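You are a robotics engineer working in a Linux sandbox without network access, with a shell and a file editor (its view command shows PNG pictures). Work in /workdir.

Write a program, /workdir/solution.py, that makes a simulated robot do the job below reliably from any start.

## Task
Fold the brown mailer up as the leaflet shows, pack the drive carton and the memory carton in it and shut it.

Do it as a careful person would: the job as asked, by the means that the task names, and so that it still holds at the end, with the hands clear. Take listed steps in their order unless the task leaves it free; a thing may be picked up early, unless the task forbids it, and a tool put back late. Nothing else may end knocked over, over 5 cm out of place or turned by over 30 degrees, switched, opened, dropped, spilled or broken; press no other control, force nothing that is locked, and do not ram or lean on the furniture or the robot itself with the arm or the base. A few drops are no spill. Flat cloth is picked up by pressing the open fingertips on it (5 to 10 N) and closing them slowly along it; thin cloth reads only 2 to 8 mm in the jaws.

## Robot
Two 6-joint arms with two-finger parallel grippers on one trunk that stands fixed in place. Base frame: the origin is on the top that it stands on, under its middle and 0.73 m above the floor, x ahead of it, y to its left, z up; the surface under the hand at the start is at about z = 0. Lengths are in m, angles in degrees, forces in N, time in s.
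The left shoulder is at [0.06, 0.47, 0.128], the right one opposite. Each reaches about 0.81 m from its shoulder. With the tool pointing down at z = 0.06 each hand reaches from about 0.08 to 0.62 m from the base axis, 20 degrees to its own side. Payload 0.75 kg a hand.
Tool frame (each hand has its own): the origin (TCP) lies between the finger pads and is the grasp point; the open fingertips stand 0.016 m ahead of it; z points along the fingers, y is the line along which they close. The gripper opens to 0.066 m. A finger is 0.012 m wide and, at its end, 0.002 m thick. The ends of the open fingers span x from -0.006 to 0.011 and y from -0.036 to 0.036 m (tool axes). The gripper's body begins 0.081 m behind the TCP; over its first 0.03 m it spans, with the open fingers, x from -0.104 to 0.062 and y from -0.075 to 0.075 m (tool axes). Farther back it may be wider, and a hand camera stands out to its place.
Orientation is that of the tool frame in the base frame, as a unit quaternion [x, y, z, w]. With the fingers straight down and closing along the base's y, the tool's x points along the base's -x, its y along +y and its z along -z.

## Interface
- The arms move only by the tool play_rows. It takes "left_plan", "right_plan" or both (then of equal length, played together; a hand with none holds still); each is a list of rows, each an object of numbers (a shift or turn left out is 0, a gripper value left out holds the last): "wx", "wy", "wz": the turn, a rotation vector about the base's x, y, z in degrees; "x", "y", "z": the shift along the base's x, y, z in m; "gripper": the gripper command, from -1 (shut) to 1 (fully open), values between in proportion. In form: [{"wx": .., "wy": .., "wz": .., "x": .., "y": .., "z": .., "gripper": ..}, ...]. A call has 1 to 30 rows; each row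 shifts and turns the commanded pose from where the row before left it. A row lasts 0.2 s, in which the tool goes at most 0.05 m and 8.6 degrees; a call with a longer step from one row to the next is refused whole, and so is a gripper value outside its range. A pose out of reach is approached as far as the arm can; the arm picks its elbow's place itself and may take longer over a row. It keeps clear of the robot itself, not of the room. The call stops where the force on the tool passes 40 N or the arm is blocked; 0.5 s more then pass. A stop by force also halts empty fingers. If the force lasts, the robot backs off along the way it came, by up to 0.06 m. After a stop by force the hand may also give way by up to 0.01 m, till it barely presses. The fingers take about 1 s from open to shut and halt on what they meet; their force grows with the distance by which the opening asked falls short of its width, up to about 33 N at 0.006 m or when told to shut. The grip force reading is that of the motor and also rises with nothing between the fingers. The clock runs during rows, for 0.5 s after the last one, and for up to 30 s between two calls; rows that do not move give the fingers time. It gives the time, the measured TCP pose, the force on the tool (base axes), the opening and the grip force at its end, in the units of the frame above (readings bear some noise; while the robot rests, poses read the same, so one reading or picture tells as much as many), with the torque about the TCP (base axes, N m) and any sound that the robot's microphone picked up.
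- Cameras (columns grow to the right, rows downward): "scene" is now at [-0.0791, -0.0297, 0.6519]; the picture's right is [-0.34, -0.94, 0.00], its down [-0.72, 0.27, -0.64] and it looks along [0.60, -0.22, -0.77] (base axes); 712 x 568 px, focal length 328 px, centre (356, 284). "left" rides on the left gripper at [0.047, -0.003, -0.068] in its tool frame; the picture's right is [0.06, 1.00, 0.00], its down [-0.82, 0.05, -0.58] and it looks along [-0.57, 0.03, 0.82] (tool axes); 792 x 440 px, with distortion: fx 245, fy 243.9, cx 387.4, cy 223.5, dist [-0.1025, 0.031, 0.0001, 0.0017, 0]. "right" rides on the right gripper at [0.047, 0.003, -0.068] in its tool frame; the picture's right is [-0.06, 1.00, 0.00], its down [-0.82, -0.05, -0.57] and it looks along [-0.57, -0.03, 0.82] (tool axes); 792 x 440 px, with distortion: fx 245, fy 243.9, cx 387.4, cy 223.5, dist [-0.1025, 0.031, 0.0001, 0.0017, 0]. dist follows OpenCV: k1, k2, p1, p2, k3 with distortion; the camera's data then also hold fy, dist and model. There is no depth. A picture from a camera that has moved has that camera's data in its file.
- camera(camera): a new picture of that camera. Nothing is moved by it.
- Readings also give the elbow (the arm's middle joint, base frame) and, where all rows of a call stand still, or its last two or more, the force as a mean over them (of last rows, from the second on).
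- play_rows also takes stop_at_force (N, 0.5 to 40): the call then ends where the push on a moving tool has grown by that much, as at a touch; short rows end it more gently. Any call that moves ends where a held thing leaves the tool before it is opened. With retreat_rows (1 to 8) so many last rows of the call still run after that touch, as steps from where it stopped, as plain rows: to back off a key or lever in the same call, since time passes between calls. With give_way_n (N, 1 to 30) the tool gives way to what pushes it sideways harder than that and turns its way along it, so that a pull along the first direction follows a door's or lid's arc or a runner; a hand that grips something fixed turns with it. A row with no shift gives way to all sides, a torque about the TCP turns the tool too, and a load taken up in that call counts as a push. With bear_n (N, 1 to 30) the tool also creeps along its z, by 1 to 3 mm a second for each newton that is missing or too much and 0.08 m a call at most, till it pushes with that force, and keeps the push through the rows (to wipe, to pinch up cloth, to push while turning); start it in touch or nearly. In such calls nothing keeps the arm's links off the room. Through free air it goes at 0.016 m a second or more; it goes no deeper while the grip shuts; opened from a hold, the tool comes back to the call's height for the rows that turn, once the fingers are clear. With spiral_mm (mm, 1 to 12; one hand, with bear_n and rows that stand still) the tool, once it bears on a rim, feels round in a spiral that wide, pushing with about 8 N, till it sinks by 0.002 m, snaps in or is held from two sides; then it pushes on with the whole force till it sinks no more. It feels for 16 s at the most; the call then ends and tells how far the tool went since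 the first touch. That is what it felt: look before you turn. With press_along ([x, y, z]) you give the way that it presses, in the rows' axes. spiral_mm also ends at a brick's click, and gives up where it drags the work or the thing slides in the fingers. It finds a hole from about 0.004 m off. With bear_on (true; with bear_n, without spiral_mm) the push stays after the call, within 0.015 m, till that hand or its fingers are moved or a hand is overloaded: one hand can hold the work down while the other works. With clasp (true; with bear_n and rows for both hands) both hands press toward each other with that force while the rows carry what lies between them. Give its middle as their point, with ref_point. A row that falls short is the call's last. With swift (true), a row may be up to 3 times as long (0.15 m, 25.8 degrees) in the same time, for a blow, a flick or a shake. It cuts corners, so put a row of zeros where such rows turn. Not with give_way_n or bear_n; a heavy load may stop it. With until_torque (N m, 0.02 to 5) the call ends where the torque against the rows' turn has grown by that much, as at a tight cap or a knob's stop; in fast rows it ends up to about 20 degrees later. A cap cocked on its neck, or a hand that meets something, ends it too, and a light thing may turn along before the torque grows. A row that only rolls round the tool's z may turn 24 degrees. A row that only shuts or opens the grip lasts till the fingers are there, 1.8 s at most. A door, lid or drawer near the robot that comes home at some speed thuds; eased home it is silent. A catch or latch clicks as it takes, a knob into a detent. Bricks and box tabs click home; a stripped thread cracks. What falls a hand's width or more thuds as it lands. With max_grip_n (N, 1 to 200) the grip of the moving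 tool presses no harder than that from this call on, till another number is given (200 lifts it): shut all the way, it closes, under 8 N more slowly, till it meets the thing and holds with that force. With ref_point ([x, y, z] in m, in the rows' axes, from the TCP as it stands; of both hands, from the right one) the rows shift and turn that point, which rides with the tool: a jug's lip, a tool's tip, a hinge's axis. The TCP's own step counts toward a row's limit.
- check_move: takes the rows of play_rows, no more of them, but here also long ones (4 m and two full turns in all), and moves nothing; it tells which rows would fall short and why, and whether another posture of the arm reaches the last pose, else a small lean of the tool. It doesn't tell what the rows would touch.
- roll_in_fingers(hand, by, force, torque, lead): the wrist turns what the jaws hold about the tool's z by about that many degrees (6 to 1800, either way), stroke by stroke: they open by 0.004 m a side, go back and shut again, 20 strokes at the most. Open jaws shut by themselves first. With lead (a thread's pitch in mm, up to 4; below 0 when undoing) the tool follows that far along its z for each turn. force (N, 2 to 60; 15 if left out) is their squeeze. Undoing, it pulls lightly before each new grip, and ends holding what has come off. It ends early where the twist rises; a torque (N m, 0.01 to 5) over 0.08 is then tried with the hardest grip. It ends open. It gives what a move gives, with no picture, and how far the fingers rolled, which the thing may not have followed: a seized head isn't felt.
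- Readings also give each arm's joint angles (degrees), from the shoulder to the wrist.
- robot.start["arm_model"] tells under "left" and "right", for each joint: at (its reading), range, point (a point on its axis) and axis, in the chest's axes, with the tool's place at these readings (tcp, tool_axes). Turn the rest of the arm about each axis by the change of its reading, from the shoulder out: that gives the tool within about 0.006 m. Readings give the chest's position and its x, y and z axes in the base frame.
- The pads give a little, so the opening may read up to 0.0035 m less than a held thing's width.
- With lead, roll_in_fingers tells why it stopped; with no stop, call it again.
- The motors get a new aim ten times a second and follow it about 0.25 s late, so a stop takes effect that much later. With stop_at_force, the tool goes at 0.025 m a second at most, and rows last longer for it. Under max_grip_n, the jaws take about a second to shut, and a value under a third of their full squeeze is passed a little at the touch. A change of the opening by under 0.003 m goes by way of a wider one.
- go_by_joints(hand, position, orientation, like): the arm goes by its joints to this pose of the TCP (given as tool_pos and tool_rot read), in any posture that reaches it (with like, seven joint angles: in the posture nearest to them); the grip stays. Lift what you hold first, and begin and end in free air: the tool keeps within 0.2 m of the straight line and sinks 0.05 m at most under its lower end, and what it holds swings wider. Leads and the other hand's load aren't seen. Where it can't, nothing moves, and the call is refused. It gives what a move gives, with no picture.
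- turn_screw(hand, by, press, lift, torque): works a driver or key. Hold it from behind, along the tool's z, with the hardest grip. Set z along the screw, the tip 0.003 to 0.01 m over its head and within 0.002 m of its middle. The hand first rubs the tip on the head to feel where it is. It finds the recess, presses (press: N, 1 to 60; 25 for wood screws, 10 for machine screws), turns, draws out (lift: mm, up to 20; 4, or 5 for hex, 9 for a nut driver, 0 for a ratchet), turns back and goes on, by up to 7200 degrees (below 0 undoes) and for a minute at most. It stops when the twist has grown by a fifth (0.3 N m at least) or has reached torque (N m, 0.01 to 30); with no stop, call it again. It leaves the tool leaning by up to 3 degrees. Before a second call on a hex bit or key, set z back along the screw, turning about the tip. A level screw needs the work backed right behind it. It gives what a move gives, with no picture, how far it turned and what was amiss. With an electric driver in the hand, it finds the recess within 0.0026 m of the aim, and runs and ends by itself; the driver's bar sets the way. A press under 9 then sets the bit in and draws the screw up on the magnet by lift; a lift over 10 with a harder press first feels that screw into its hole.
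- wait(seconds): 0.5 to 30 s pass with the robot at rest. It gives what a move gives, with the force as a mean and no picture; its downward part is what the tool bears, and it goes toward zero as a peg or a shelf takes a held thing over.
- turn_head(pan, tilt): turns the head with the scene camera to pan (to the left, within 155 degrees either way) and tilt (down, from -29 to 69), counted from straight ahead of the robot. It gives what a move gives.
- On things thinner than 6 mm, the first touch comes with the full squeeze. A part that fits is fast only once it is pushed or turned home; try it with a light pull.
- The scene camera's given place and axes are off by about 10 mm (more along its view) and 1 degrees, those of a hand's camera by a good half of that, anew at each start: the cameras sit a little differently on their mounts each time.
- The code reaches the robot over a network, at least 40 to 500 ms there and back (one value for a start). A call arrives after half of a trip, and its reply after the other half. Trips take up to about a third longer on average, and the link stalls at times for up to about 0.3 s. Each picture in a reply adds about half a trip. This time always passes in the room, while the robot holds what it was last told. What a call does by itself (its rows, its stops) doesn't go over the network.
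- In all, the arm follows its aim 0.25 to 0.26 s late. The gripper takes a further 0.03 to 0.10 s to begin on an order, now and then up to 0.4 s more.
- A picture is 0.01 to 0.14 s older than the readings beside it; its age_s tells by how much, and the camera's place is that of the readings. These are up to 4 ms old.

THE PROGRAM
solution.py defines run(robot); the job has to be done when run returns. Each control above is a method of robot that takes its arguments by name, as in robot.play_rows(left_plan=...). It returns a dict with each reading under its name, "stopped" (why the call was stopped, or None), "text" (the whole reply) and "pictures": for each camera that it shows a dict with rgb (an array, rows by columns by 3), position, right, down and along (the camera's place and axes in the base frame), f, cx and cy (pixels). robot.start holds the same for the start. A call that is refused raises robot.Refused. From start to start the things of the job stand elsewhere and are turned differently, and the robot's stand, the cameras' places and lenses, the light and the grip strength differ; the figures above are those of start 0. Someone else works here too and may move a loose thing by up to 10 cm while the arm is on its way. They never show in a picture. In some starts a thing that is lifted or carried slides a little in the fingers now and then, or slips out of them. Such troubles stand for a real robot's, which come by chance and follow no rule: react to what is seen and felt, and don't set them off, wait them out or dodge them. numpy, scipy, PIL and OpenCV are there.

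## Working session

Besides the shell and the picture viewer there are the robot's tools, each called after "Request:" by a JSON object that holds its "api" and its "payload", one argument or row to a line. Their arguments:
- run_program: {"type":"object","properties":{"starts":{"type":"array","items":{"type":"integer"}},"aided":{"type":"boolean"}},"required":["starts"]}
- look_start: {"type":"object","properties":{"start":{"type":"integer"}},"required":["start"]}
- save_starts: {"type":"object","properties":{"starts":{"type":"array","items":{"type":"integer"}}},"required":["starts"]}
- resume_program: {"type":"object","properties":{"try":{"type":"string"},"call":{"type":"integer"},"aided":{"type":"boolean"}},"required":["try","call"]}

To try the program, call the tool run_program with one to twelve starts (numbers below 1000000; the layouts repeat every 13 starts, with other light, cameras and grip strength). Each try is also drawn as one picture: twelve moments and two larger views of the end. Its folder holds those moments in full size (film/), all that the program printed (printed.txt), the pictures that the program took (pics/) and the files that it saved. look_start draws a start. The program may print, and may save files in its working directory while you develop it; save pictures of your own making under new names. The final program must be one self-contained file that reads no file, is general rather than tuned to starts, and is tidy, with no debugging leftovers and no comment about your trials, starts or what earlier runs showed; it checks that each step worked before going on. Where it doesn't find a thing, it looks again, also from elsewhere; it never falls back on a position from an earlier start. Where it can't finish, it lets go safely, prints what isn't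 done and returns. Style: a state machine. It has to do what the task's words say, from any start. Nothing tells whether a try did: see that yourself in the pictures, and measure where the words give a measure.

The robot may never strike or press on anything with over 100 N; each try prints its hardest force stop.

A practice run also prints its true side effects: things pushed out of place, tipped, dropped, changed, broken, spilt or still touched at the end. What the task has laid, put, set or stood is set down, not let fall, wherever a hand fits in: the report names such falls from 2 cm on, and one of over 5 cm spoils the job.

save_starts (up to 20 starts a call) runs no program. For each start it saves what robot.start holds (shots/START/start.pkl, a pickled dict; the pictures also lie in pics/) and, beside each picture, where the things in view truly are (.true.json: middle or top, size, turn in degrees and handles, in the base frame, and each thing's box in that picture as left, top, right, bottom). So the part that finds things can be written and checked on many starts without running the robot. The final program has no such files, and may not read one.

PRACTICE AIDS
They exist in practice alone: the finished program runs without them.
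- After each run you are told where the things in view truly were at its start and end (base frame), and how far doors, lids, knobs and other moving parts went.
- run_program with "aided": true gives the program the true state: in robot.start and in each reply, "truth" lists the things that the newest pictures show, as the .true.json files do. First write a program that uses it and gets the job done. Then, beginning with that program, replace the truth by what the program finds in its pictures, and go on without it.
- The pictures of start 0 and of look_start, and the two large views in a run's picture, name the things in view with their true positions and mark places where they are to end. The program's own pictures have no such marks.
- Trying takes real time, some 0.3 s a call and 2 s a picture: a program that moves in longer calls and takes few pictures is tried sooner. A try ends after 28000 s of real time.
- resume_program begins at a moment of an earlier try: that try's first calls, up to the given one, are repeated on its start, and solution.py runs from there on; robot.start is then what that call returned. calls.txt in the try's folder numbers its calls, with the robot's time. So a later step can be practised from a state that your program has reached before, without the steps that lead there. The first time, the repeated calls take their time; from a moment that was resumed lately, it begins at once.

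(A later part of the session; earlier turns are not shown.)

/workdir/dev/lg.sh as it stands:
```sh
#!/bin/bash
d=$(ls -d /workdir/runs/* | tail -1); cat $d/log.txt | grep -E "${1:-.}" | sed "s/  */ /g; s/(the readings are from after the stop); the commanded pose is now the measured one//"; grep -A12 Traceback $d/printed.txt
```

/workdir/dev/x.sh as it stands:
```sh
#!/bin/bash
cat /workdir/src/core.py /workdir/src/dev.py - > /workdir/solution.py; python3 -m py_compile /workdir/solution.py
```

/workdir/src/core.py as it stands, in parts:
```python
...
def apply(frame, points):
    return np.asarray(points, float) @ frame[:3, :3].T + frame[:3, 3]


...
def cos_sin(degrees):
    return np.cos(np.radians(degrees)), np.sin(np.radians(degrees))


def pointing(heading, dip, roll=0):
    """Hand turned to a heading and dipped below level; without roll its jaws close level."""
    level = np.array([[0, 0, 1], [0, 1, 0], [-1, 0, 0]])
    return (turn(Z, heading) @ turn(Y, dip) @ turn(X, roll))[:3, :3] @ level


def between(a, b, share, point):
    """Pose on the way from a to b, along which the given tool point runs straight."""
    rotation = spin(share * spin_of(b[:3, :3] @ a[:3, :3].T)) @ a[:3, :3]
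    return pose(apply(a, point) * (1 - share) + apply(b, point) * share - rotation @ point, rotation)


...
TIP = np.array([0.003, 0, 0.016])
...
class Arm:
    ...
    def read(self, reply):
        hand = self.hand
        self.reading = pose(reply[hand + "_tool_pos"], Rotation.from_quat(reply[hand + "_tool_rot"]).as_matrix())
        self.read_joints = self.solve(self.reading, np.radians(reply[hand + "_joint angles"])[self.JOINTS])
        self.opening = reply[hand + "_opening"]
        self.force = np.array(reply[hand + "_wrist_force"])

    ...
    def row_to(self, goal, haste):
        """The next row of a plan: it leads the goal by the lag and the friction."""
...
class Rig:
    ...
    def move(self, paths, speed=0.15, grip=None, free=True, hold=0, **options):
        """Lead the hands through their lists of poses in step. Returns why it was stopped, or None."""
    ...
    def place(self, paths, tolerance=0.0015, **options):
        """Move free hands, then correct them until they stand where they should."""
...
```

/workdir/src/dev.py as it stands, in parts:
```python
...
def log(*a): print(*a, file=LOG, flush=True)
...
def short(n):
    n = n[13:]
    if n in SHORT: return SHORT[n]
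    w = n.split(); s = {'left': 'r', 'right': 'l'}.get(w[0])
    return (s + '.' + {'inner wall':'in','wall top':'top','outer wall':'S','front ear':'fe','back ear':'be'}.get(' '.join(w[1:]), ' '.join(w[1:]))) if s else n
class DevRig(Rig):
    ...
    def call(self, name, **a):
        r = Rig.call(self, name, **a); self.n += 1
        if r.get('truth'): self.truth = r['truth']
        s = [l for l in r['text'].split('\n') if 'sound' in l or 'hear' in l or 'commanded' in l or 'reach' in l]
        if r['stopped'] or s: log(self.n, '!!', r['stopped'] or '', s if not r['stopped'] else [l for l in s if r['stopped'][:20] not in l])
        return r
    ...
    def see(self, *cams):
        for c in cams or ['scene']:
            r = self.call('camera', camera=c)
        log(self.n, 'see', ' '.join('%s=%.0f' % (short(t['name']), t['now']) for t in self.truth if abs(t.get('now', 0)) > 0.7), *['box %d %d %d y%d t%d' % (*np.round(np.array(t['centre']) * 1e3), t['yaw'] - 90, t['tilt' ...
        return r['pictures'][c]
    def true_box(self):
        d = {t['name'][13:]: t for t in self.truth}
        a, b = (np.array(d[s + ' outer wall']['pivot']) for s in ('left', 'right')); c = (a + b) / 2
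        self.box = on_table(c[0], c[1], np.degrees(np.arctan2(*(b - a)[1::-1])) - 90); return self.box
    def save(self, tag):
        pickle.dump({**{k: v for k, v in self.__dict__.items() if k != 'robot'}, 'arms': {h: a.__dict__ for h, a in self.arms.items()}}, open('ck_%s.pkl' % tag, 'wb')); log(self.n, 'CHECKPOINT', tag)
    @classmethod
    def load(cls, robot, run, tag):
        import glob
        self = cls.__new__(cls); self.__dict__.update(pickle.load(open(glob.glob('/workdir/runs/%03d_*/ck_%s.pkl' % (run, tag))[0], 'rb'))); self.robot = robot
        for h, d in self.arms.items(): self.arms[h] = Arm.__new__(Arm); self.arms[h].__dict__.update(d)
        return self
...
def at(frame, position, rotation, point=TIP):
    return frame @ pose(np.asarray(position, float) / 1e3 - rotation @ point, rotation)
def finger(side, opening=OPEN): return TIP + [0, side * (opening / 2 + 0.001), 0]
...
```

View /workdir/pics/a.png

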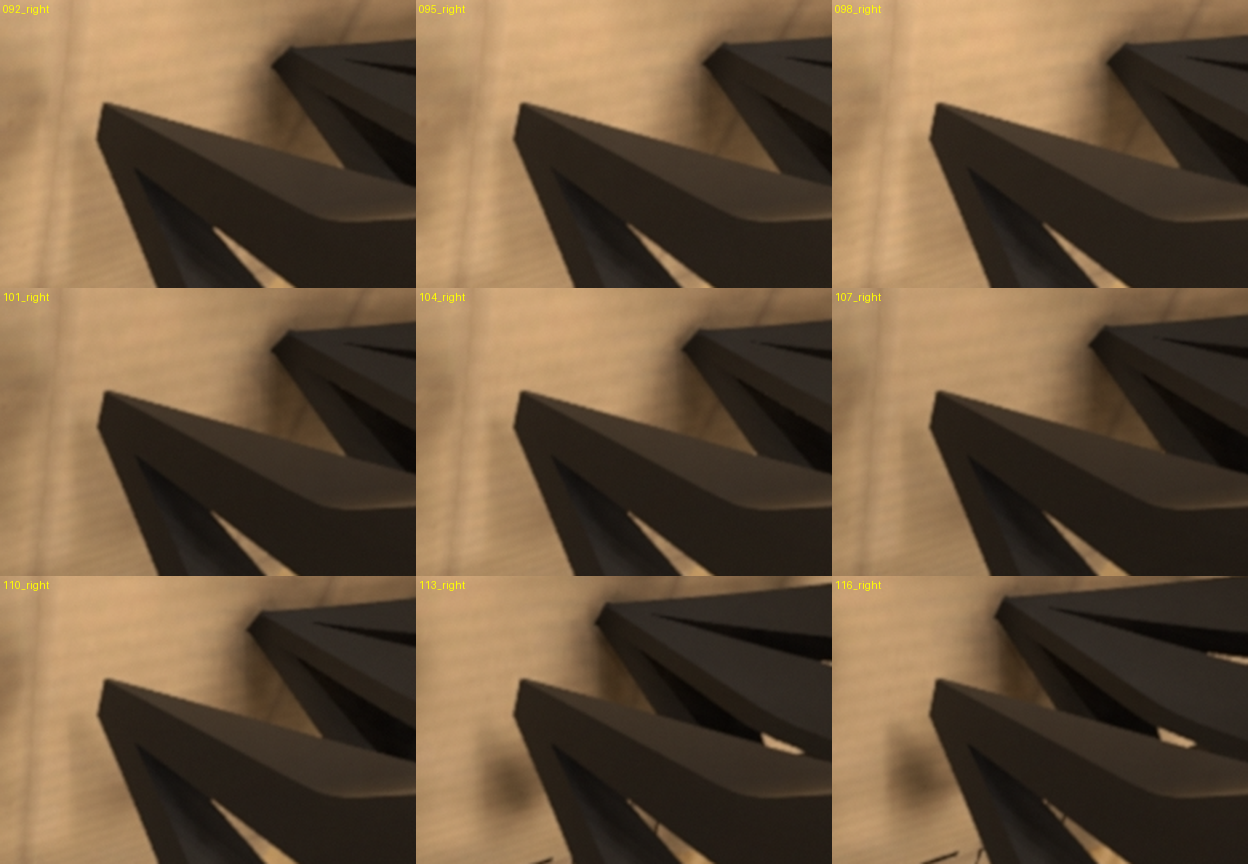

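```bash
cd /workdir; 
dev/x.sh <<'E'
def run(robot):
    g=DevRig.load(robot,23,'a'); g.see(); B=g.true_box(); y=-45; lo=finger(-1); RR=pointing(180,72,90); arm=g.arms['right']
    def st():
        g.see(); F=[t['now'] for t in g.truth if t['name'].endswith('front wall')]
        log('tip',apply(np.linalg.inv(g.true_box())@arm.tool,lo)*1e3,arm.force@B[:3,:3],F,np.degrees(arm.joints)); return F[0] if F else 0
    for mode,over in (('f',24),('b',14),('f',36),('b',22)):
        log('---',mode,over); B=g.true_box()
        def P(a,o,dy=0): c,s=cos_sin(a); return at(B,(59+(63-o)*c,y+dy,63*s-o*s*.4),RR,lo)
        g.place({'right':at(B,(131,y,12),RR,lo)}); g.move({'right':at(B,(131,y,-3),RR,lo)},speed=.04)
        if mode=='f':
            g.move({'right':[at(B,(122-over,y+over*.25,-3),RR,lo),P(4,over,over*.25)]},speed=.05,free=False); st()
            for a in (10,15,20,25,30,38):
                goal=P(a,over,over*.25); last=arm.goal
                g.call('play_rows',right_plan=[arm.row_to(between(last,goal,i/4,TIP),0) for i in range(1,5)])
                if st()<3: break
        else:
            g.move({'right':[at(B,(110,y+3,-3),RR,lo)]},speed=.05,free=False); a=0
            for dz,n in ((.002,10),(.002,3),(.002,3),(.002,3),(.002,3)):
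                c,s=cos_sin(a); up=B[:3,:3]@[-s,0,c]*dz
                g.call('play_rows',right_plan=[{'z':0.}]*(4 if a==0 else 0)+[dict(zip('xyz',map(float,up)))]*n,bear_n=over,press_along=list(B[:3,:3]@[-c,0,-s])); a=st()
                if a<2: break
            arm.command,arm.aim=arm.reading,arm.joints
        g.move({'right':[at(B,(135,y,35),RR,lo)]},speed=.05,free=False); st()
E
```

```text
(no output)
```

Request:
{"api": "resume_program", "payload": {
  "try": "runs/023_start8",
  "call": 76,
  "aided": true
}}

```text
start 8: the program ran to its end; ended at 150 s after 67 calls; force stops 1, the hardest at 40 N; side effects: mailer is still touched; picture: runs/024_start8/film.png
truly, at the start (base frame, m): brown mailer middle [0.331, 0.002, 0.002], turned 82.0 degrees; drive carton middle [0.315, -0.391, 0.013], turned 81.0 degrees; brown mailer inside top [0.327, 0.003, 0.003], turned 82.0 degrees; memory carton middle [0.216, -0.375, 0.013], turned 81.0 degrees; order tray middle [0.266, -0.383, 0.006], turned 81.0 degrees; brown mailer right inner wall middle [0.357, 0.2, 0.002], turned to 0.0 degrees (shut 90.0, open 0.0); brown mailer left inner wall middle [0.304, -0.195, 0.002], turned to 0.0 degrees (shut 90.0, open 0.0); brown mailer left wall top middle [0.309, -0.161, 0.002], turned to 0.0 degrees (shut 90.0, open 0.0); brown mailer right wall top middle [0.353, 0.166, 0.002], turned to 0.0 degrees (shut 90.0, open 0.0); brown mailer left outer wall middle [0.313, -0.127, 0.002], turned to -0.0 degrees (shut 90.0, open 0.0); brown mailer right outer wall middle [0.348, 0.131, 0.002], turned to -0.0 degrees (shut 90.0, open 0.0); brown mailer left front ear middle [0.403, -0.13, 0.002], turned to -0.0 degrees (shut 90.0, open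 0.0); brown mailer right front ear middle [0.435, 0.11, 0.002], turned to -0.0 degrees (shut 90.0, open 0.0); brown mailer right back ear middle [0.259, 0.134, 0.002], turned to 0.0 degrees (shut 90.0, open 0.0); brown mailer left back ear middle [0.226, -0.106, 0.002], turned to 0.0 degrees (shut 90.0, open 0.0)
truly, at the end (base frame, m): brown mailer middle [0.25, -0.01, 0.002], turned 71.0 degrees; drive carton middle [0.315, -0.391, 0.013], turned 81.0 degrees; memory carton middle [0.216, -0.375, 0.013], turned 81.0 degrees; brown mailer front wall middle [0.329, -0.037, 0.021], turned to 38.2 degrees (shut 90.0, open 0.0); brown mailer back wall middle [0.164, 0.019, 0.002], turned to -0.0 degrees (shut 90.0, open 0.0); brown mailer left outer wall middle [0.208, -0.133, 0.002], turned to 0.0 degrees (shut 90.0, open 0.0); brown mailer left front ear middle [0.289, -0.151, 0.02], turned to 0.0 degrees (shut 90.0, open 0.0); brown mailer left back ear middle [0.126, -0.097, 0.002], turned to 0.3 degrees (shut 90.0, open 0.0); brown mailer left wall top middle [0.197, -0.166, 0.002], turned to -0.0 degrees (shut 90.0, open 0.0); brown mailer lid middle [0.08, 0.047, 0.002], turned to 0.0 degrees (shut 90.0, open 0.0); brown mailer left inner wall middle [0.186, -0.199, 0.002], turned to -0.0 degrees (shut 90.0, open 0.0); brown mailer right front ear middle [0.367, 0.078, 0.02], turned to 0.1 degrees (shut 90.0, open 0.0); brown mailer left lid wing middle [0.044, -0.057, 0.002], turned to 0.2 degrees (shut 90.0, open 0.0); brown mailer right back ear middle [0.204, 0.133, 0.002], turned to 0.3 degrees (shut 90.0, open 0.0); brown mailer right outer wall middle [0.291, 0.113, 0.002], turned to 0.2 degrees (shut 90.0, open 0.0); brown mailer right wall top middle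 [0.302, 0.146, 0.002], turned to -0.0 degrees (shut 90.0, open 0.0)
truly, parts that move: brown mailer right inner wall turns from 90 (shut) to 0 (open) degrees: 0 at the start, 0 to 0 on the way, 0 at the end; brown mailer left inner wall turns from 90 (shut) to 0 (open) degrees: 0 at the start, 0 to 0 on the way, -0 at the end; brown mailer left wall top turns from 90 (shut) to 0 (open) degrees: 0 at the start, 0 to 0 on the way, -0 at the end; brown mailer right wall top turns from 90 (shut) to 0 (open) degrees: 0 at the start, 0 to 0 on the way, -0 at the end; brown mailer left outer wall turns from 90 (shut) to 0 (open) degrees: -0 at the start, -0 to 0.1 on the way, 0 at the end; brown mailer right outer wall turns from 90 (shut) to 0 (open) degrees: -0 at the start, -0 to 0.2 on the way, 0.2 at the end; brown mailer left front ear turns from 90 (shut) to 0 (open) degrees: -0 at the start, -0 to -0 on the way, 0 at the end; brown mailer right front ear turns from 90 (shut) to 0 (open) degrees: -0 at the start, -0 to 0.1 on the way, 0.1 at the end
```

```bash
cd /workdir; dev/lg.sh 'tip|---|!!|CHECK'; grep CHECK runs/023*/log.txt
```

```text
--- f 24
tip [122.4 -43.8 4.4] [12.2 -3.6 -9.4] [4.0] [ 49.1 35.9 76.7 15.5 74. -28.2]
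tip [122.3 -43.1 9.8] [13.7 -3.1 -9.7] [9.1] [ 49.2 35.2 76.8 15.5 74.3 -27.9]
tip [121.6 -43.3 13.2] [13.8 -2.4 -9.5] [12.0] [ 49.3 34.9 76.6 15.5 74.8 -27.7]
tip [ 96.2 -35.4 18.4] [ 2.3 7.5 -6.9] [-0.0] [ 51.8 34.7 76.1 16.9 76. -26.8]
tip [135.8 -43.3 39.2] [-11.4 -20.7 -3.1] [0.0] [ 47.3 34.9 71.5 16. 81.2 -29.6]
--- b 14
tip [122.1 -44. 10.8] [23.4 15.3 -5.9] [9.9] [ 49.3 34.5 77.9 15.4 74.4 -27.3]
tip [120.5 -44.2 17. ] [25.1 15.1 -5. ] [15.5] [ 49.6 33.7 77.9 15.1 74.8 -26.5]
tip [118.5 -43.7 24.5] [22.8 9.7 -2.3] [22.8] [ 50. 32.8 78. 14.9 75.3 -25.7]
tip [ 79.3 -35.4 29.1] [ 5.9 15.8 -1.6] [6.5] [ 53.8 32.1 78.4 17.2 75.9 -24.8]
tip [ 61. -38.3 29.1] [ 7.8 23.3 -1.7] [6.5] [ 55.7 31.3 79.9 17.4 75.7 -22.9]
tip [139.4 -35.1 51.3] [-10.4 -21.4 -2.6] [6.5] [ 47.2 34.3 70.2 16.4 82.2 -29.5]
--- f 36
tip [120.2 -42.8 3.4] [ 14.4 -10.2 -5.3] [9.8] [ 49.7 35.3 77.9 15.3 73.5 -25.6]
tip [119.6 -43. 8. ] [15.1 -9.4 -7.1] [13.5] [ 49.9 35.1 77.3 15.2 74.4 -24.9]
tip [118.8 -43. 11. ] [14.9 -9.3 -7.3] [16.8] [ 49.9 35. 77. 15.2 75.1 -24.7]
tip [117.7 -41.6 15.1] [16.3 -6.2 -6.8] [20.6] [ 50.2 34.6 76.8 15.1 75.5 -24.3]
tip [116.5 -41.7 19.4] [14. -8.9 -6.3] [24.8] [ 50.4 34.3 76.4 15. 76.2 -24.1]
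tip [113.3 -41.3 23.5] [12.9 -8.4 -5.4] [30.6] [ 50.8 33.9 76.2 15. 76.6 -23.7]
tip [ 97.5 -36.3 27.8] [ 7.3 -2.3 -7. ] [46.9] [ 52.3 33.7 75.9 16. 77.4 -23.5]
tip [136.9 -42.9 35.7] [-10.4 -21. -2.1] [20.6] [ 47.3 35. 72. 16.2 81.2 -28.6]
--- b 22
tip [ 63.7 -42.6 5.9] [22.4 24.2 -8.5] [69.0] [ 56. 31.7 83.8 16.6 70.8 -21.7]
tip [ 62.6 -42.2 3.7] [25.7 15.9 1.4] [71.5] [ 56.5 31.1 85.4 16.3 68.6 -20.6]
tip [ 61.7 -41. 0.5] [29.5 8.3 10.4] [70.3] [ 56.8 30.7 86.7 16.2 66.3 -19.9]
tip [ 61.8 -40.9 0.4] [32.7 3.3 17.5] [70.2] [ 56.9 30.2 87.6 16.3 65. -19.2]
140 !! stopped in row 3 (right hand): the force on the tool passed its limit at 40 N  []
tip [ 62.8 -40.7 0.5] [-1.8 -6.3 -0.6] [69.7] [ 56.9 29.9 88. 16.2 64.4 -18.7]
tip [139.9 -37. 23.8] [-10.8 -20. -2. ] [38.2] [ 47.3 36.7 71.6 16.5 81.3 -29.1]
76 CHECKPOINT a
```

```bash
cd /workdir; python3 - <<'E'
s=open('src/dev.py').read()
s=s.replace("        return r['pictures'][c]\n","        self.save(self.n, True)\n        return r['pictures'][c]\n")
s=s.replace("def save(self, tag):","def save(self, tag, quiet=False):").replace("if k != 'robot'}","if k not in ('robot', 'reply')}").replace("open('ck_%s.pkl' % tag, 'wb')); log(self.n, 'CHECKPOINT', tag)","open('ck_%s.pkl' % tag, 'wb'))\n        if not quiet: log(self.n, 'CHECKPOINT', tag)")
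s=s.replace("""'%s=%.0f' % (short(t['name']), t['now'])""","""'%s=%.0f' % (short(t['name']), t['now'])""").replace("abs(t.get('now', 0)) > 0.7","abs(t.get('now', 0)) > 1.4")
s+='''
def sync(g, *hands):
    for h in hands: a = g.arms[h]; a.command, a.aim = a.reading, a.joints
def rows(v, n): return [dict(zip('xyz', map(float, v)))] * n
DRY = 'dry' in os.getcwd()
'''
open('src/dev.py','w').write(s)
E
dev/x.sh <<'E'
def run(robot):
    g=DevRig.load(robot,23,'a'); g.see(); B=g.true_box(); y=-45; lo=finger(-1); RR=pointing(180,72,90); arm=g.arms['right']
    g.move({'right':[at(B,(110,y+3,-3),RR,lo)]},speed=.05,free=False)
    r=g.call('play_rows',right_plan=[{'z':0.}]*4+rows(B[:3,:3]@[-.0003,0,.002],12)+rows(B[:3,:3]@[-.0008,0,.002],8),bear_n=18,press_along=list(B[:3,:3]@[-.98,0,-.2])); log(r['text'][-400:]); g.st('rod'); g.see()
    sync(g,'right'); g.move({'right':[at(B,(135,y,35),RR,lo)]},speed=.05,free=False); g.st('off'); g.see()
    g.place({'right':at(B,(131,y,12),RR,lo)}); g.move({'right':at(B,(131,y,-1),RR,lo)},speed=.04)
    g.move({'right':[at(B,(105,y+2,0),RR,lo),at(B,(75,y+3,12),RR,lo),at(B,(45,y+3,15),RR,lo)]},speed=.05,free=False); g.st('scoop'); g.see()
    g.move({'right':[at(B,(120,y,20),RR,lo),at(B,(130,y,80),RR,lo)]},speed=.08,free=False); g.see()
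    g.move({'left':at(B,(-25,y,40),pointing(-30,55,30))},speed=.05,free=False); g.move({'left':at(B,(-25,150,120),pointing(-40,70))}); g.see(); B=g.true_box()
    V=lambda d: pointing(180,d,90); y=-30
    g.place({'right':[at(B,(80,y,80),V(90)),at(B,(80,y,15),V(90))]}); g.move({'right':at(B,(80,y,-2),V(90))},speed=.04); g.st('straddle')
    g.move({'right':at(B,(59,y,-2),V(90))},speed=.025,grip={'right':0},free=False,hold=4); g.st('shut'); g.see(); 
    for top,dwell in ((90,0),(90,20),(110,0),(135,0),(135,20)):
        log('---',top,dwell)
        g.move({'right':at(B,(59,y,-2),V(top))},speed=.1,free=False); g.st('fold',['right']); g.see()
        if dwell: g.call('wait',seconds=dwell)
        g.move({'right':at(B,(59,y,-2),V(90))},speed=.1,free=False)
        g.move({'right':at(B,(80,y,3),V(90))},speed=.025,grip={'right':.066},free=False,hold=2); g.see(); g.call('wait',seconds=10); g.see()
        g.move({'right':at(B,(80,y,-2),V(90))},speed=.04,free=False); g.move({'right':at(B,(59,y,-2),V(90))},speed=.025,grip={'right':0},free=False,hold=4)
E
dev/dry.py
```

```text
82 WARN gap 3
83 WARN gap 12
108 WARN right body low 7
114 WARN right body low 7
```

Request:
{"api": "resume_program", "payload": {
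  "try": "runs/023_start8",
  "call": 76,
  "aided": true
}}

```text
start 8: the program ran to its end; ended at 260 s after 74 calls; force stops 0; side effects: mailer is still touched; picture: runs/025_start8/film.png
truly, at the start (base frame, m): brown mailer middle [0.331, 0.002, 0.002], turned 82.0 degrees; drive carton middle [0.315, -0.391, 0.013], turned 81.0 degrees; brown mailer inside top [0.327, 0.003, 0.003], turned 82.0 degrees; memory carton middle [0.216, -0.375, 0.013], turned 81.0 degrees; order tray middle [0.266, -0.383, 0.006], turned 81.0 degrees; brown mailer right inner wall middle [0.357, 0.2, 0.002], turned to 0.0 degrees (shut 90.0, open 0.0); brown mailer left inner wall middle [0.304, -0.195, 0.002], turned to 0.0 degrees (shut 90.0, open 0.0); brown mailer left wall top middle [0.309, -0.161, 0.002], turned to 0.0 degrees (shut 90.0, open 0.0); brown mailer right wall top middle [0.353, 0.166, 0.002], turned to 0.0 degrees (shut 90.0, open 0.0); brown mailer left outer wall middle [0.313, -0.127, 0.002], turned to -0.0 degrees (shut 90.0, open 0.0); brown mailer right outer wall middle [0.348, 0.131, 0.002], turned to -0.0 degrees (shut 90.0, open 0.0); brown mailer left front ear middle [0.403, -0.13, 0.002], turned to -0.0 degrees (shut 90.0, open 0.0); brown mailer right front ear middle [0.435, 0.11, 0.002], turned to -0.0 degrees (shut 90.0, open 0.0); brown mailer right back ear middle [0.259, 0.134, 0.002], turned to 0.0 degrees (shut 90.0, open 0.0); brown mailer left back ear middle [0.226, -0.106, 0.002], turned to 0.0 degrees (shut 90.0, open 0.0)
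truly, at the end (base frame, m): brown mailer middle [0.332, -0.028, 0.002], turned 81.0 degrees; drive carton middle [0.315, -0.391, 0.013], turned 81.0 degrees; brown mailer inside top [0.328, -0.028, 0.003], turned 81.0 degrees; memory carton middle [0.216, -0.375, 0.013], turned 81.0 degrees; brown mailer back wall middle [0.243, -0.014, 0.002], turned to 0.0 degrees (shut 90.0, open 0.0); brown mailer left outer wall middle [0.313, -0.157, 0.002], turned to 0.0 degrees (shut 90.0, open 0.0); brown mailer front wall middle [0.421, -0.042, 0.009], turned to 13.9 degrees (shut 90.0, open 0.0); brown mailer left back ear middle [0.226, -0.134, 0.002], turned to 0.4 degrees (shut 90.0, open 0.0); brown mailer left wall top middle [0.307, -0.191, 0.002], turned to -0.0 degrees (shut 90.0, open 0.0); brown mailer left front ear middle [0.401, -0.161, 0.009], turned to 0.3 degrees (shut 90.0, open 0.0); brown mailer right back ear middle [0.263, 0.105, 0.002], turned to 0.5 degrees (shut 90.0, open 0.0); brown mailer right outer wall middle [0.352, 0.1, 0.002], turned to 0.0 degrees (shut 90.0, open 0.0); brown mailer lid middle [0.155, -0.001, 0.002], turned to -0.0 degrees (shut 90.0, open 0.0); brown mailer right wall top middle [0.357, 0.135, 0.002], turned to 0.0 degrees (shut 90.0, open 0.0); brown mailer right inner wall middle [0.363, 0.169, 0.002], turned to 0.0 degrees (shut 90.0, open 0.0); brown mailer left inner wall middle [0.302, -0.225, 0.002], turned to 0.0 degrees (shut 90.0, open 0.0)
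truly, parts that move: brown mailer right inner wall turns from 90 (shut) to 0 (open) degrees: 0 at the start, -0.1 to 0 on the way, 0 at the end; brown mailer left inner wall turns from 90 (shut) to 0 (open) degrees: 0 at the start, 0 to 0 on the way, 0 at the end; brown mailer left wall top turns from 90 (shut) to 0 (open) degrees: 0 at the start, -0.1 to 0 on the way, -0 at the end; brown mailer right wall top turns from 90 (shut) to 0 (open) degrees: 0 at the start, -0.1 to 0 on the way, 0 at the end; brown mailer left outer wall turns from 90 (shut) to 0 (open) degrees: -0 at the start, -0 to 0.8 on the way, 0 at the end; brown mailer right outer wall turns from 90 (shut) to 0 (open) degrees: -0 at the start, -0 to 0.3 on the way, 0 at the end; brown mailer left front ear turns from 90 (shut) to 0 (open) degrees: -0 at the start, -0 to 0.3 on the way, 0.3 at the end; brown mailer right front ear turns from 90 (shut) to 0 (open) degrees: -0 at the start, -0 to 0.4 on the way, 0.3 at the end
```

```bash
cd /workdir; dev/lg.sh
```

```text
77 see box 257 -7 2 y-17 t0
26.3, -3.0, 4.0]
right_ft_torque: [0.16, -0.64, -0.11]
right_opening: 0.066
right_grasp_force: 0.1
right_joint angles: [51.1, 30.7, 0.0, 79.1, 15.2, 74.4, -21.5]
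right_elbow: [0.189, -0.3102, 0.3536]
right joints allow a turn about the tool's z of: [190.0, -150.0]
chest position: [-0.0, -0.0, 0.1279]
chest axes: [[1.0, 0.0, 0.0002], [0.0, 1.0, 0.0], [-0.0002, 0.0, 1.0]]
head pan, tilt: [0.1, 59.9]
79 rod L [-30.9 -51.3 8.8] e [ -0.8 -10.7 22.8] F [-9 1 21] o0.1 R [ 74.5 -47.8 44. ] e [-3.2 -5.8 36.5] F [26 5 4] o66.0
80 see F=34 box 252 -9 2 y-18 t0
81 off L [-30.8 -51.3 8.8] e [ -0.7 -10.6 22.8] F [-8 2 19] o0.1 R [ 63.5 -34.2 54.2] e [-39.2 10.8 8.7] F [ -9 -22 -3] o65.9
82 see F=13 box 252 -9 2 y-18 t0
89 scoop L [-30.4 -51.4 8.8] e [ -0.3 -10.8 22.8] F [-8 3 19] o0.1 R [ 29.5 -36.9 25.2] e [16.9 5.1 -0.3] F [17 21 -2] o65.9
90 see F=71 box 252 -9 2 y-18 t0
92 see F=34 box 252 -9 2 y-18 t0
95 see F=34 box 256 -6 2 y-17 t0
101 straddle L [-29.9 148.5 125. ] e [-4.1 -1. 5. ] F [ 7 -7 -2] o0.1 R [ 80.1 -29.8 2.9] e [0.1 0.2 4.9] F [ 5 9 16] o65.9
102 shut L [-30.1 148.8 125. ] e [-4.2 -0.8 5. ] F [ 6 -6 -3] o0.1 R [ 62. -26.8 3.1] e [3. 3.2 5.1] F [ 8 20 5] o0.0
103 see F=2 B=-2 box 243 -3 4 y-15 t2
--- 90 0
104 fold R [ 61.7 -27. 3.1] e [2.7 3. 5.1] F [ 8 19 5] o0.0
105 see F=2 B=-2 box 243 -3 4 y-15 t2
108 see F=8 box 285 -19 3 y-13 t1
110 see F=8 box 286 -19 3 y-13 t1
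--- 90 20
113 fold R [ 63. -25.8 3.7] e [4. 4.2 5.7] F [ 7 16 5] o0.1
114 see F=5 box 249 -5 2 y-13 t0
118 see F=10 box 292 -23 2 y-11 t0
120 see F=10 box 294 -23 2 y-11 t0
--- 110 0
123 fold R [ 56.2 -23.3 3.1] e [-2.8 6.7 5.1] F [1 3 9] o0.1
124 see F=13 box 284 -17 2 y-11 t0
127 see F=13 box 303 -24 2 y-10 t0
129 see F=13 box 303 -24 2 y-10 t0
--- 135 0
132 fold R [ 54.8 -23.2 3.3] e [-4.2 6.8 5.3] F [ 4 -22 7] o0.3
133 see F=13 box 299 -19 2 y-10 t0
136 see F=14 box 323 -29 1 y-9 t0
138 see F=14 box 323 -28 2 y-9 t0
--- 135 20
141 fold R [ 54.7 -23.5 3.5] e [-4.3 6.5 5.5] F [ 3 -22 8] o0.1
142 see F=14 box 319 -24 2 y-9 t0
146 see F=14 box 339 -31 2 y-9 t0
148 see F=14 box 339 -31 2 y-9 t0
```

```bash
cd /workdir; 
dev/x.sh <<'E'
def run(robot):
    g=DevRig.load(robot,25,95); B=g.true_box()
    V=lambda d: pointing(180,d,90); y=-30
    g.place({'right':[at(B,(88,y,80),V(90)),at(B,(88,y,15),V(90))]}); g.move({'right':at(B,(88,y,-2),V(90))},speed=.04); g.st('straddle',['right']); g.see()
    g.move({'right':at(B,(59,y,-2),V(90))},speed=.025,grip={'right':0},free=False,hold=4); g.st('shut',['right']); g.see(); 
    for top,dwell in ((90,0),(90,25),(110,0),(132,0),(132,25)):
        log('---',top,dwell)
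        g.move({'right':at(B,(59,y,-2),V(top))},speed=.1,free=False); g.st('fold',['right']); g.see()
        if dwell: g.call('wait',seconds=dwell)
        g.move({'right':at(B,(59,y,-2),V(90))},speed=.1,free=False)
        g.move({'right':at(B,(59,y,12),V(90))},speed=.025,grip={'right':.066},free=False,hold=2); g.move({'right':at(B,(80,y,12),V(90))}); g.see(); g.call('wait',seconds=10); g.see(); B=g.true_box()
        g.place({'right':at(B,(88,y,12),V(90))}); g.move({'right':at(B,(88,y,-2),V(90))},speed=.04); g.move({'right':at(B,(59,y,-2),V(90))},speed=.025,grip={'right':0},free=False,hold=4)
E
```

```text
(no output)
```

Request:
{"api": "resume_program", "payload": {
  "try": "runs/025_start8",
  "call": 95,
  "aided": true
}}

```text
start 8: the program ran to its end; ended at 284 s after 72 calls; force stops 0; side effects: mailer is still touched; mailer front is still touched; picture: runs/026_start8/film.png
truly, at the start (base frame, m): brown mailer middle [0.331, 0.002, 0.002], turned 82.0 degrees; drive carton middle [0.315, -0.391, 0.013], turned 81.0 degrees; brown mailer inside top [0.327, 0.003, 0.003], turned 82.0 degrees; memory carton middle [0.216, -0.375, 0.013], turned 81.0 degrees; order tray middle [0.266, -0.383, 0.006], turned 81.0 degrees; brown mailer right inner wall middle [0.357, 0.2, 0.002], turned to 0.0 degrees (shut 90.0, open 0.0); brown mailer left inner wall middle [0.304, -0.195, 0.002], turned to 0.0 degrees (shut 90.0, open 0.0); brown mailer left wall top middle [0.309, -0.161, 0.002], turned to 0.0 degrees (shut 90.0, open 0.0); brown mailer right wall top middle [0.353, 0.166, 0.002], turned to 0.0 degrees (shut 90.0, open 0.0); brown mailer left outer wall middle [0.313, -0.127, 0.002], turned to -0.0 degrees (shut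 90.0, open 0.0); brown mailer right outer wall middle [0.348, 0.131, 0.002], turned to -0.0 degrees (shut 90.0, open 0.0); brown mailer left front ear middle [0.403, -0.13, 0.002], turned to -0.0 degrees (shut 90.0, open 0.0); brown mailer right front ear middle [0.435, 0.11, 0.002], turned to -0.0 degrees (shut 90.0, open 0.0); brown mailer right back ear middle [0.259, 0.134, 0.002], turned to 0.0 degrees (shut 90.0, open 0.0); brown mailer left back ear middle [0.226, -0.106, 0.002], turned to 0.0 degrees (shut 90.0, open 0.0)
truly, at the end (base frame, m): brown mailer middle [0.225, 0.034, 0.002], turned 70.0 degrees; drive carton middle [0.315, -0.391, 0.013], turned 81.0 degrees; brown mailer inside top [0.221, 0.035, 0.003], turned 70.0 degrees; memory carton middle [0.216, -0.375, 0.013], turned 81.0 degrees; brown mailer front wall middle [0.28, 0.013, 0.033], turned to 90.7 degrees (shut 90.0, open 0.0); brown mailer left front ear middle [0.238, -0.1, 0.032], turned to 0.0 degrees (shut 90.0, open 0.0); brown mailer left outer wall middle [0.18, -0.088, 0.002], turned to 0.0 degrees (shut 90.0, open 0.0); brown mailer right front ear middle [0.322, 0.127, 0.032], turned to 0.1 degrees (shut 90.0, open 0.0); brown mailer right outer wall middle [0.27, 0.156, 0.002], turned to 0.0 degrees (shut 90.0, open 0.0); brown mailer right wall top middle [0.282, 0.188, 0.002], turned to -0.0 degrees (shut 90.0, open 0.0); brown mailer left wall top middle [0.168, -0.121, 0.002], turned to 0.0 degrees (shut 90.0, open 0.0); brown mailer back wall middle [0.14, 0.065, 0.002], turned to -0.0 degrees (shut 90.0, open 0.0); brown mailer right inner wall middle [0.294, 0.221, 0.002], turned to 0.0 degrees (shut 90.0, open 0.0); brown mailer right back ear middle [0.183,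 0.178, 0.002], turned to 0.4 degrees (shut 90.0, open 0.0); brown mailer left back ear middle [0.1, -0.049, 0.002], turned to 0.4 degrees (shut 90.0, open 0.0); brown mailer left inner wall middle [0.156, -0.153, 0.002], turned to 0.0 degrees (shut 90.0, open 0.0)
truly, parts that move: brown mailer right inner wall turns from 90 (shut) to 0 (open) degrees: 0 at the start, 0 to 0 on the way, 0 at the end; brown mailer left inner wall turns from 90 (shut) to 0 (open) degrees: 0 at the start, 0 to 0 on the way, 0 at the end; brown mailer left wall top turns from 90 (shut) to 0 (open) degrees: 0 at the start, -0.1 to 0 on the way, 0 at the end; brown mailer right wall top turns from 90 (shut) to 0 (open) degrees: 0 at the start, -0.1 to 0 on the way, -0 at the end; brown mailer left outer wall turns from 90 (shut) to 0 (open) degrees: -0 at the start, -0 to 0.3 on the way, 0 at the end; brown mailer right outer wall turns from 90 (shut) to 0 (open) degrees: -0 at the start, -0 to 0.3 on the way, 0 at the end; brown mailer left front ear turns from 90 (shut) to 0 (open) degrees: -0 at the start, -0 to -0 on the way, 0 at the end; brown mailer right front ear turns from 90 (shut) to 0 (open) degrees: -0 at the start, -0 to 0.1 on the way, 0.1 at the end
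```

```bash
cd /workdir; dev/lg.sh
```

```text
98 straddle R [ 88.4 -29.3 2.7] e [0.4 0.7 4.7] F [ 2 6 15] o66.1
99 see F=33 box 256 -5 2 y-17 t0
100 shut R [ 64.7 -25. 2.8] e [5.7 5. 4.8] F [ 9 19 6] o2.1
101 see F=90 box 262 -3 2 y-17 t0
--- 90 0
102 fold R [ 64.6 -25. 2.8] e [5.6 5. 4.8] F [ 7 17 6] o2.1
103 see F=90 box 262 -3 2 y-17 t0
107 see F=49 box 245 2 2 y-18 t0
109 see F=49 box 245 2 2 y-18 t0
--- 90 25
113 fold R [ 64.1 -27.1 2.8] e [5.1 2.9 4.8] F [ 5 16 5] o1.8
114 see F=90 box 251 4 2 y-19 t0
119 see F=52 box 235 8 2 y-19 t0
121 see F=52 box 235 8 2 y-19 t0
--- 110 0
129 fold R [ 57.4 -26.6 5.3] e [-1.6 3.4 7.3] F [1 6 8] o1.7
130 see F=104 box 234 14 2 y-19 t1
134 see F=56 box 226 15 2 y-20 t0
136 see F=56 box 226 15 2 y-20 t0
--- 132 0
144 fold R [ 56.3 -19.5 7.9] e [-2.7 10.5 9.9] F [ 7 -21 9] o1.8
145 see F=123 B=2 box 227 26 4 y-19 t2
149 see F=64 box 221 23 2 y-20 t0
151 see F=64 box 221 23 2 y-20 t0
--- 132 25
155 fold R [ 55.1 -18.9 9.5] e [-3.9 11.1 11.5] F [ 6 -20 7] o1.8
156 see F=122 B=3 box 221 36 4 y-19 t3
161 see F=73 box 221 31 2 y-20 t0
163 see F=73 box 221 31 2 y-20 t0
```

```bash
cd /workdir; 
dev/x.sh <<'E'
import time
def run(robot):
    g=DevRig.load(robot,26,151); B=g.true_box()
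    V=lambda d: pointing(180,d,90); y=-30
    for top,dwell,n in ((132,0,1),(132,0,3),(132,1,1),(132,2,1),(132,6,1)):
        log('---',top,dwell,n,time.time()%1000)
        g.place({'right':at(B,(83,y,12),V(90))}); g.move({'right':at(B,(83,y,-2),V(90))},speed=.04); g.move({'right':at(B,(57,y,-2),V(90))},speed=.025,grip={'right':0},free=False,hold=4)
        for i in range(n):
            if i: g.move({'right':at(B,(57,y,-2),V(80))},speed=.1,free=False)
            g.move({'right':at(B,(57,y,-4),V(top))},speed=.1,free=False)
        g.see()
        for i in range(dwell): g.call('wait',seconds=30)
        g.move({'right':at(B,(57,y,-2),V(90))},speed=.1,free=False)
        g.move({'right':at(B,(63,y,14),V(90))},speed=.025,grip={'right':.066},free=False,hold=2); g.see(); g.call('wait',seconds=30); g.see(); B=g.true_box()
E
```

```text
(no output)
```

Request:
{"api": "resume_program", "payload": {
  "try": "runs/026_start8",
  "call": 151,
  "aided": true
}}

```text
start 8: the program ran to its end; ended at 733 s after 70 calls; force stops 0; side effects: none; picture: runs/027_start8/film.png
truly, at the start (base frame, m): brown mailer middle [0.331, 0.002, 0.002], turned 82.0 degrees; drive carton middle [0.315, -0.391, 0.013], turned 81.0 degrees; brown mailer inside top [0.327, 0.003, 0.003], turned 82.0 degrees; memory carton middle [0.216, -0.375, 0.013], turned 81.0 degrees; order tray middle [0.266, -0.383, 0.006], turned 81.0 degrees; brown mailer right inner wall middle [0.357, 0.2, 0.002], turned to 0.0 degrees (shut 90.0, open 0.0); brown mailer left inner wall middle [0.304, -0.195, 0.002], turned to 0.0 degrees (shut 90.0, open 0.0); brown mailer left wall top middle [0.309, -0.161, 0.002], turned to 0.0 degrees (shut 90.0, open 0.0); brown mailer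 right wall top middle [0.353, 0.166, 0.002], turned to 0.0 degrees (shut 90.0, open 0.0); brown mailer left outer wall middle [0.313, -0.127, 0.002], turned to -0.0 degrees (shut 90.0, open 0.0); brown mailer right outer wall middle [0.348, 0.131, 0.002], turned to -0.0 degrees (shut 90.0, open 0.0); brown mailer left front ear middle [0.403, -0.13, 0.002], turned to -0.0 degrees (shut 90.0, open 0.0); brown mailer right front ear middle [0.435, 0.11, 0.002], turned to -0.0 degrees (shut 90.0, open 0.0); brown mailer right back ear middle [0.259, 0.134, 0.002], turned to 0.0 degrees (shut 90.0, open 0.0); brown mailer left back ear middle [0.226, -0.106, 0.002], turned to 0.0 degrees (shut 90.0, open 0.0)
truly, at the end (base frame, m): brown mailer middle [0.212, 0.059, 0.002], turned 69.0 degrees; drive carton middle [0.315, -0.391, 0.013], turned 81.0 degrees; brown mailer inside top [0.208, 0.06, 0.003], turned 69.0 degrees; memory carton middle [0.216, -0.375, 0.013], turned 81.0 degrees; brown mailer front wall middle [0.274, 0.036, 0.032], turned to 76.5 degrees (shut 90.0, open 0.0); brown mailer left front ear middle [0.231, -0.078, 0.031], turned to 0.0 degrees (shut 90.0, open 0.0); brown mailer right front ear middle [0.316, 0.149, 0.031], turned to 0.1 degrees (shut 90.0, open 0.0); brown mailer left outer wall middle [0.166, -0.063, 0.002], turned to 0.1 degrees (shut 90.0, open 0.0); brown mailer right outer wall middle [0.258, 0.181, 0.002], turned to 0.0 degrees (shut 90.0, open 0.0); brown mailer left wall top middle [0.154, -0.096, 0.002], turned to -0.1 degrees (shut 90.0, open 0.0); brown mailer right wall top middle [0.27, 0.213, 0.002], turned to -0.0 degrees (shut 90.0, open 0.0); brown mailer back wall middle [0.127, 0.091, 0.002], turned to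 -0.0 degrees (shut 90.0, open 0.0); brown mailer right inner wall middle [0.282, 0.245, 0.002], turned to -0.0 degrees (shut 90.0, open 0.0); brown mailer right back ear middle [0.171, 0.204, 0.002], turned to 0.3 degrees (shut 90.0, open 0.0); brown mailer left back ear middle [0.086, -0.023, 0.002], turned to 0.3 degrees (shut 90.0, open 0.0); brown mailer left inner wall middle [0.142, -0.128, 0.002], turned to -0.0 degrees (shut 90.0, open 0.0)
truly, parts that move: brown mailer right inner wall turns from 90 (shut) to 0 (open) degrees: 0 at the start, 0 to 0 on the way, -0 at the end; brown mailer left inner wall turns from 90 (shut) to 0 (open) degrees: 0 at the start, 0 to 0 on the way, -0 at the end; brown mailer left wall top turns from 90 (shut) to 0 (open) degrees: 0 at the start, -0.1 to 0 on the way, -0.1 at the end; brown mailer right wall top turns from 90 (shut) to 0 (open) degrees: 0 at the start, -0.1 to 0 on the way, -0 at the end; brown mailer left outer wall turns from 90 (shut) to 0 (open) degrees: -0 at the start, -0 to 0.2 on the way, 0.1 at the end; brown mailer right outer wall turns from 90 (shut) to 0 (open) degrees: -0 at the start, -0 to 0.2 on the way, 0 at the end; brown mailer left front ear turns from 90 (shut) to 0 (open) degrees: -0 at the start, -0 to -0 on the way, 0 at the end; brown mailer right front ear turns from 90 (shut) to 0 (open) degrees: -0 at the start, -0 to 0.1 on the way, 0.1 at the end
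```

```bash
cd /workdir; dev/lg.sh
```

```text
--- 132 0 1 727.6286942958832
156 see F=122 B=2 box 220 37 4 y-20 t2
159 see F=67 box 218 32 2 y-21 t0
161 see F=67 box 218 32 2 y-21 t0
--- 132 0 3 759.6867747306824
171 see F=126 box 218 42 2 y-20 t0
174 see F=71 box 216 38 2 y-21 t0
176 see F=71 box 216 38 2 y-21 t0
--- 132 1 1 800.9593887329102
183 see F=123 B=2 box 215 48 4 y-19 t2
187 see F=74 box 214 43 2 y-20 t0
189 see F=74 box 214 43 2 y-20 t0
--- 132 2 1 867.4785587787628
197 see F=123 B=2 box 214 55 3 y-20 t2
202 see F=75 box 214 51 2 y-20 t0
204 see F=75 box 214 51 2 y-20 t0
--- 132 6 1 971.0374746322632
210 see F=122 B=3 box 212 63 5 y-20 t3
219 see F=76 box 212 59 2 y-21 t0
221 see F=76 box 212 59 2 y-21 t0
```

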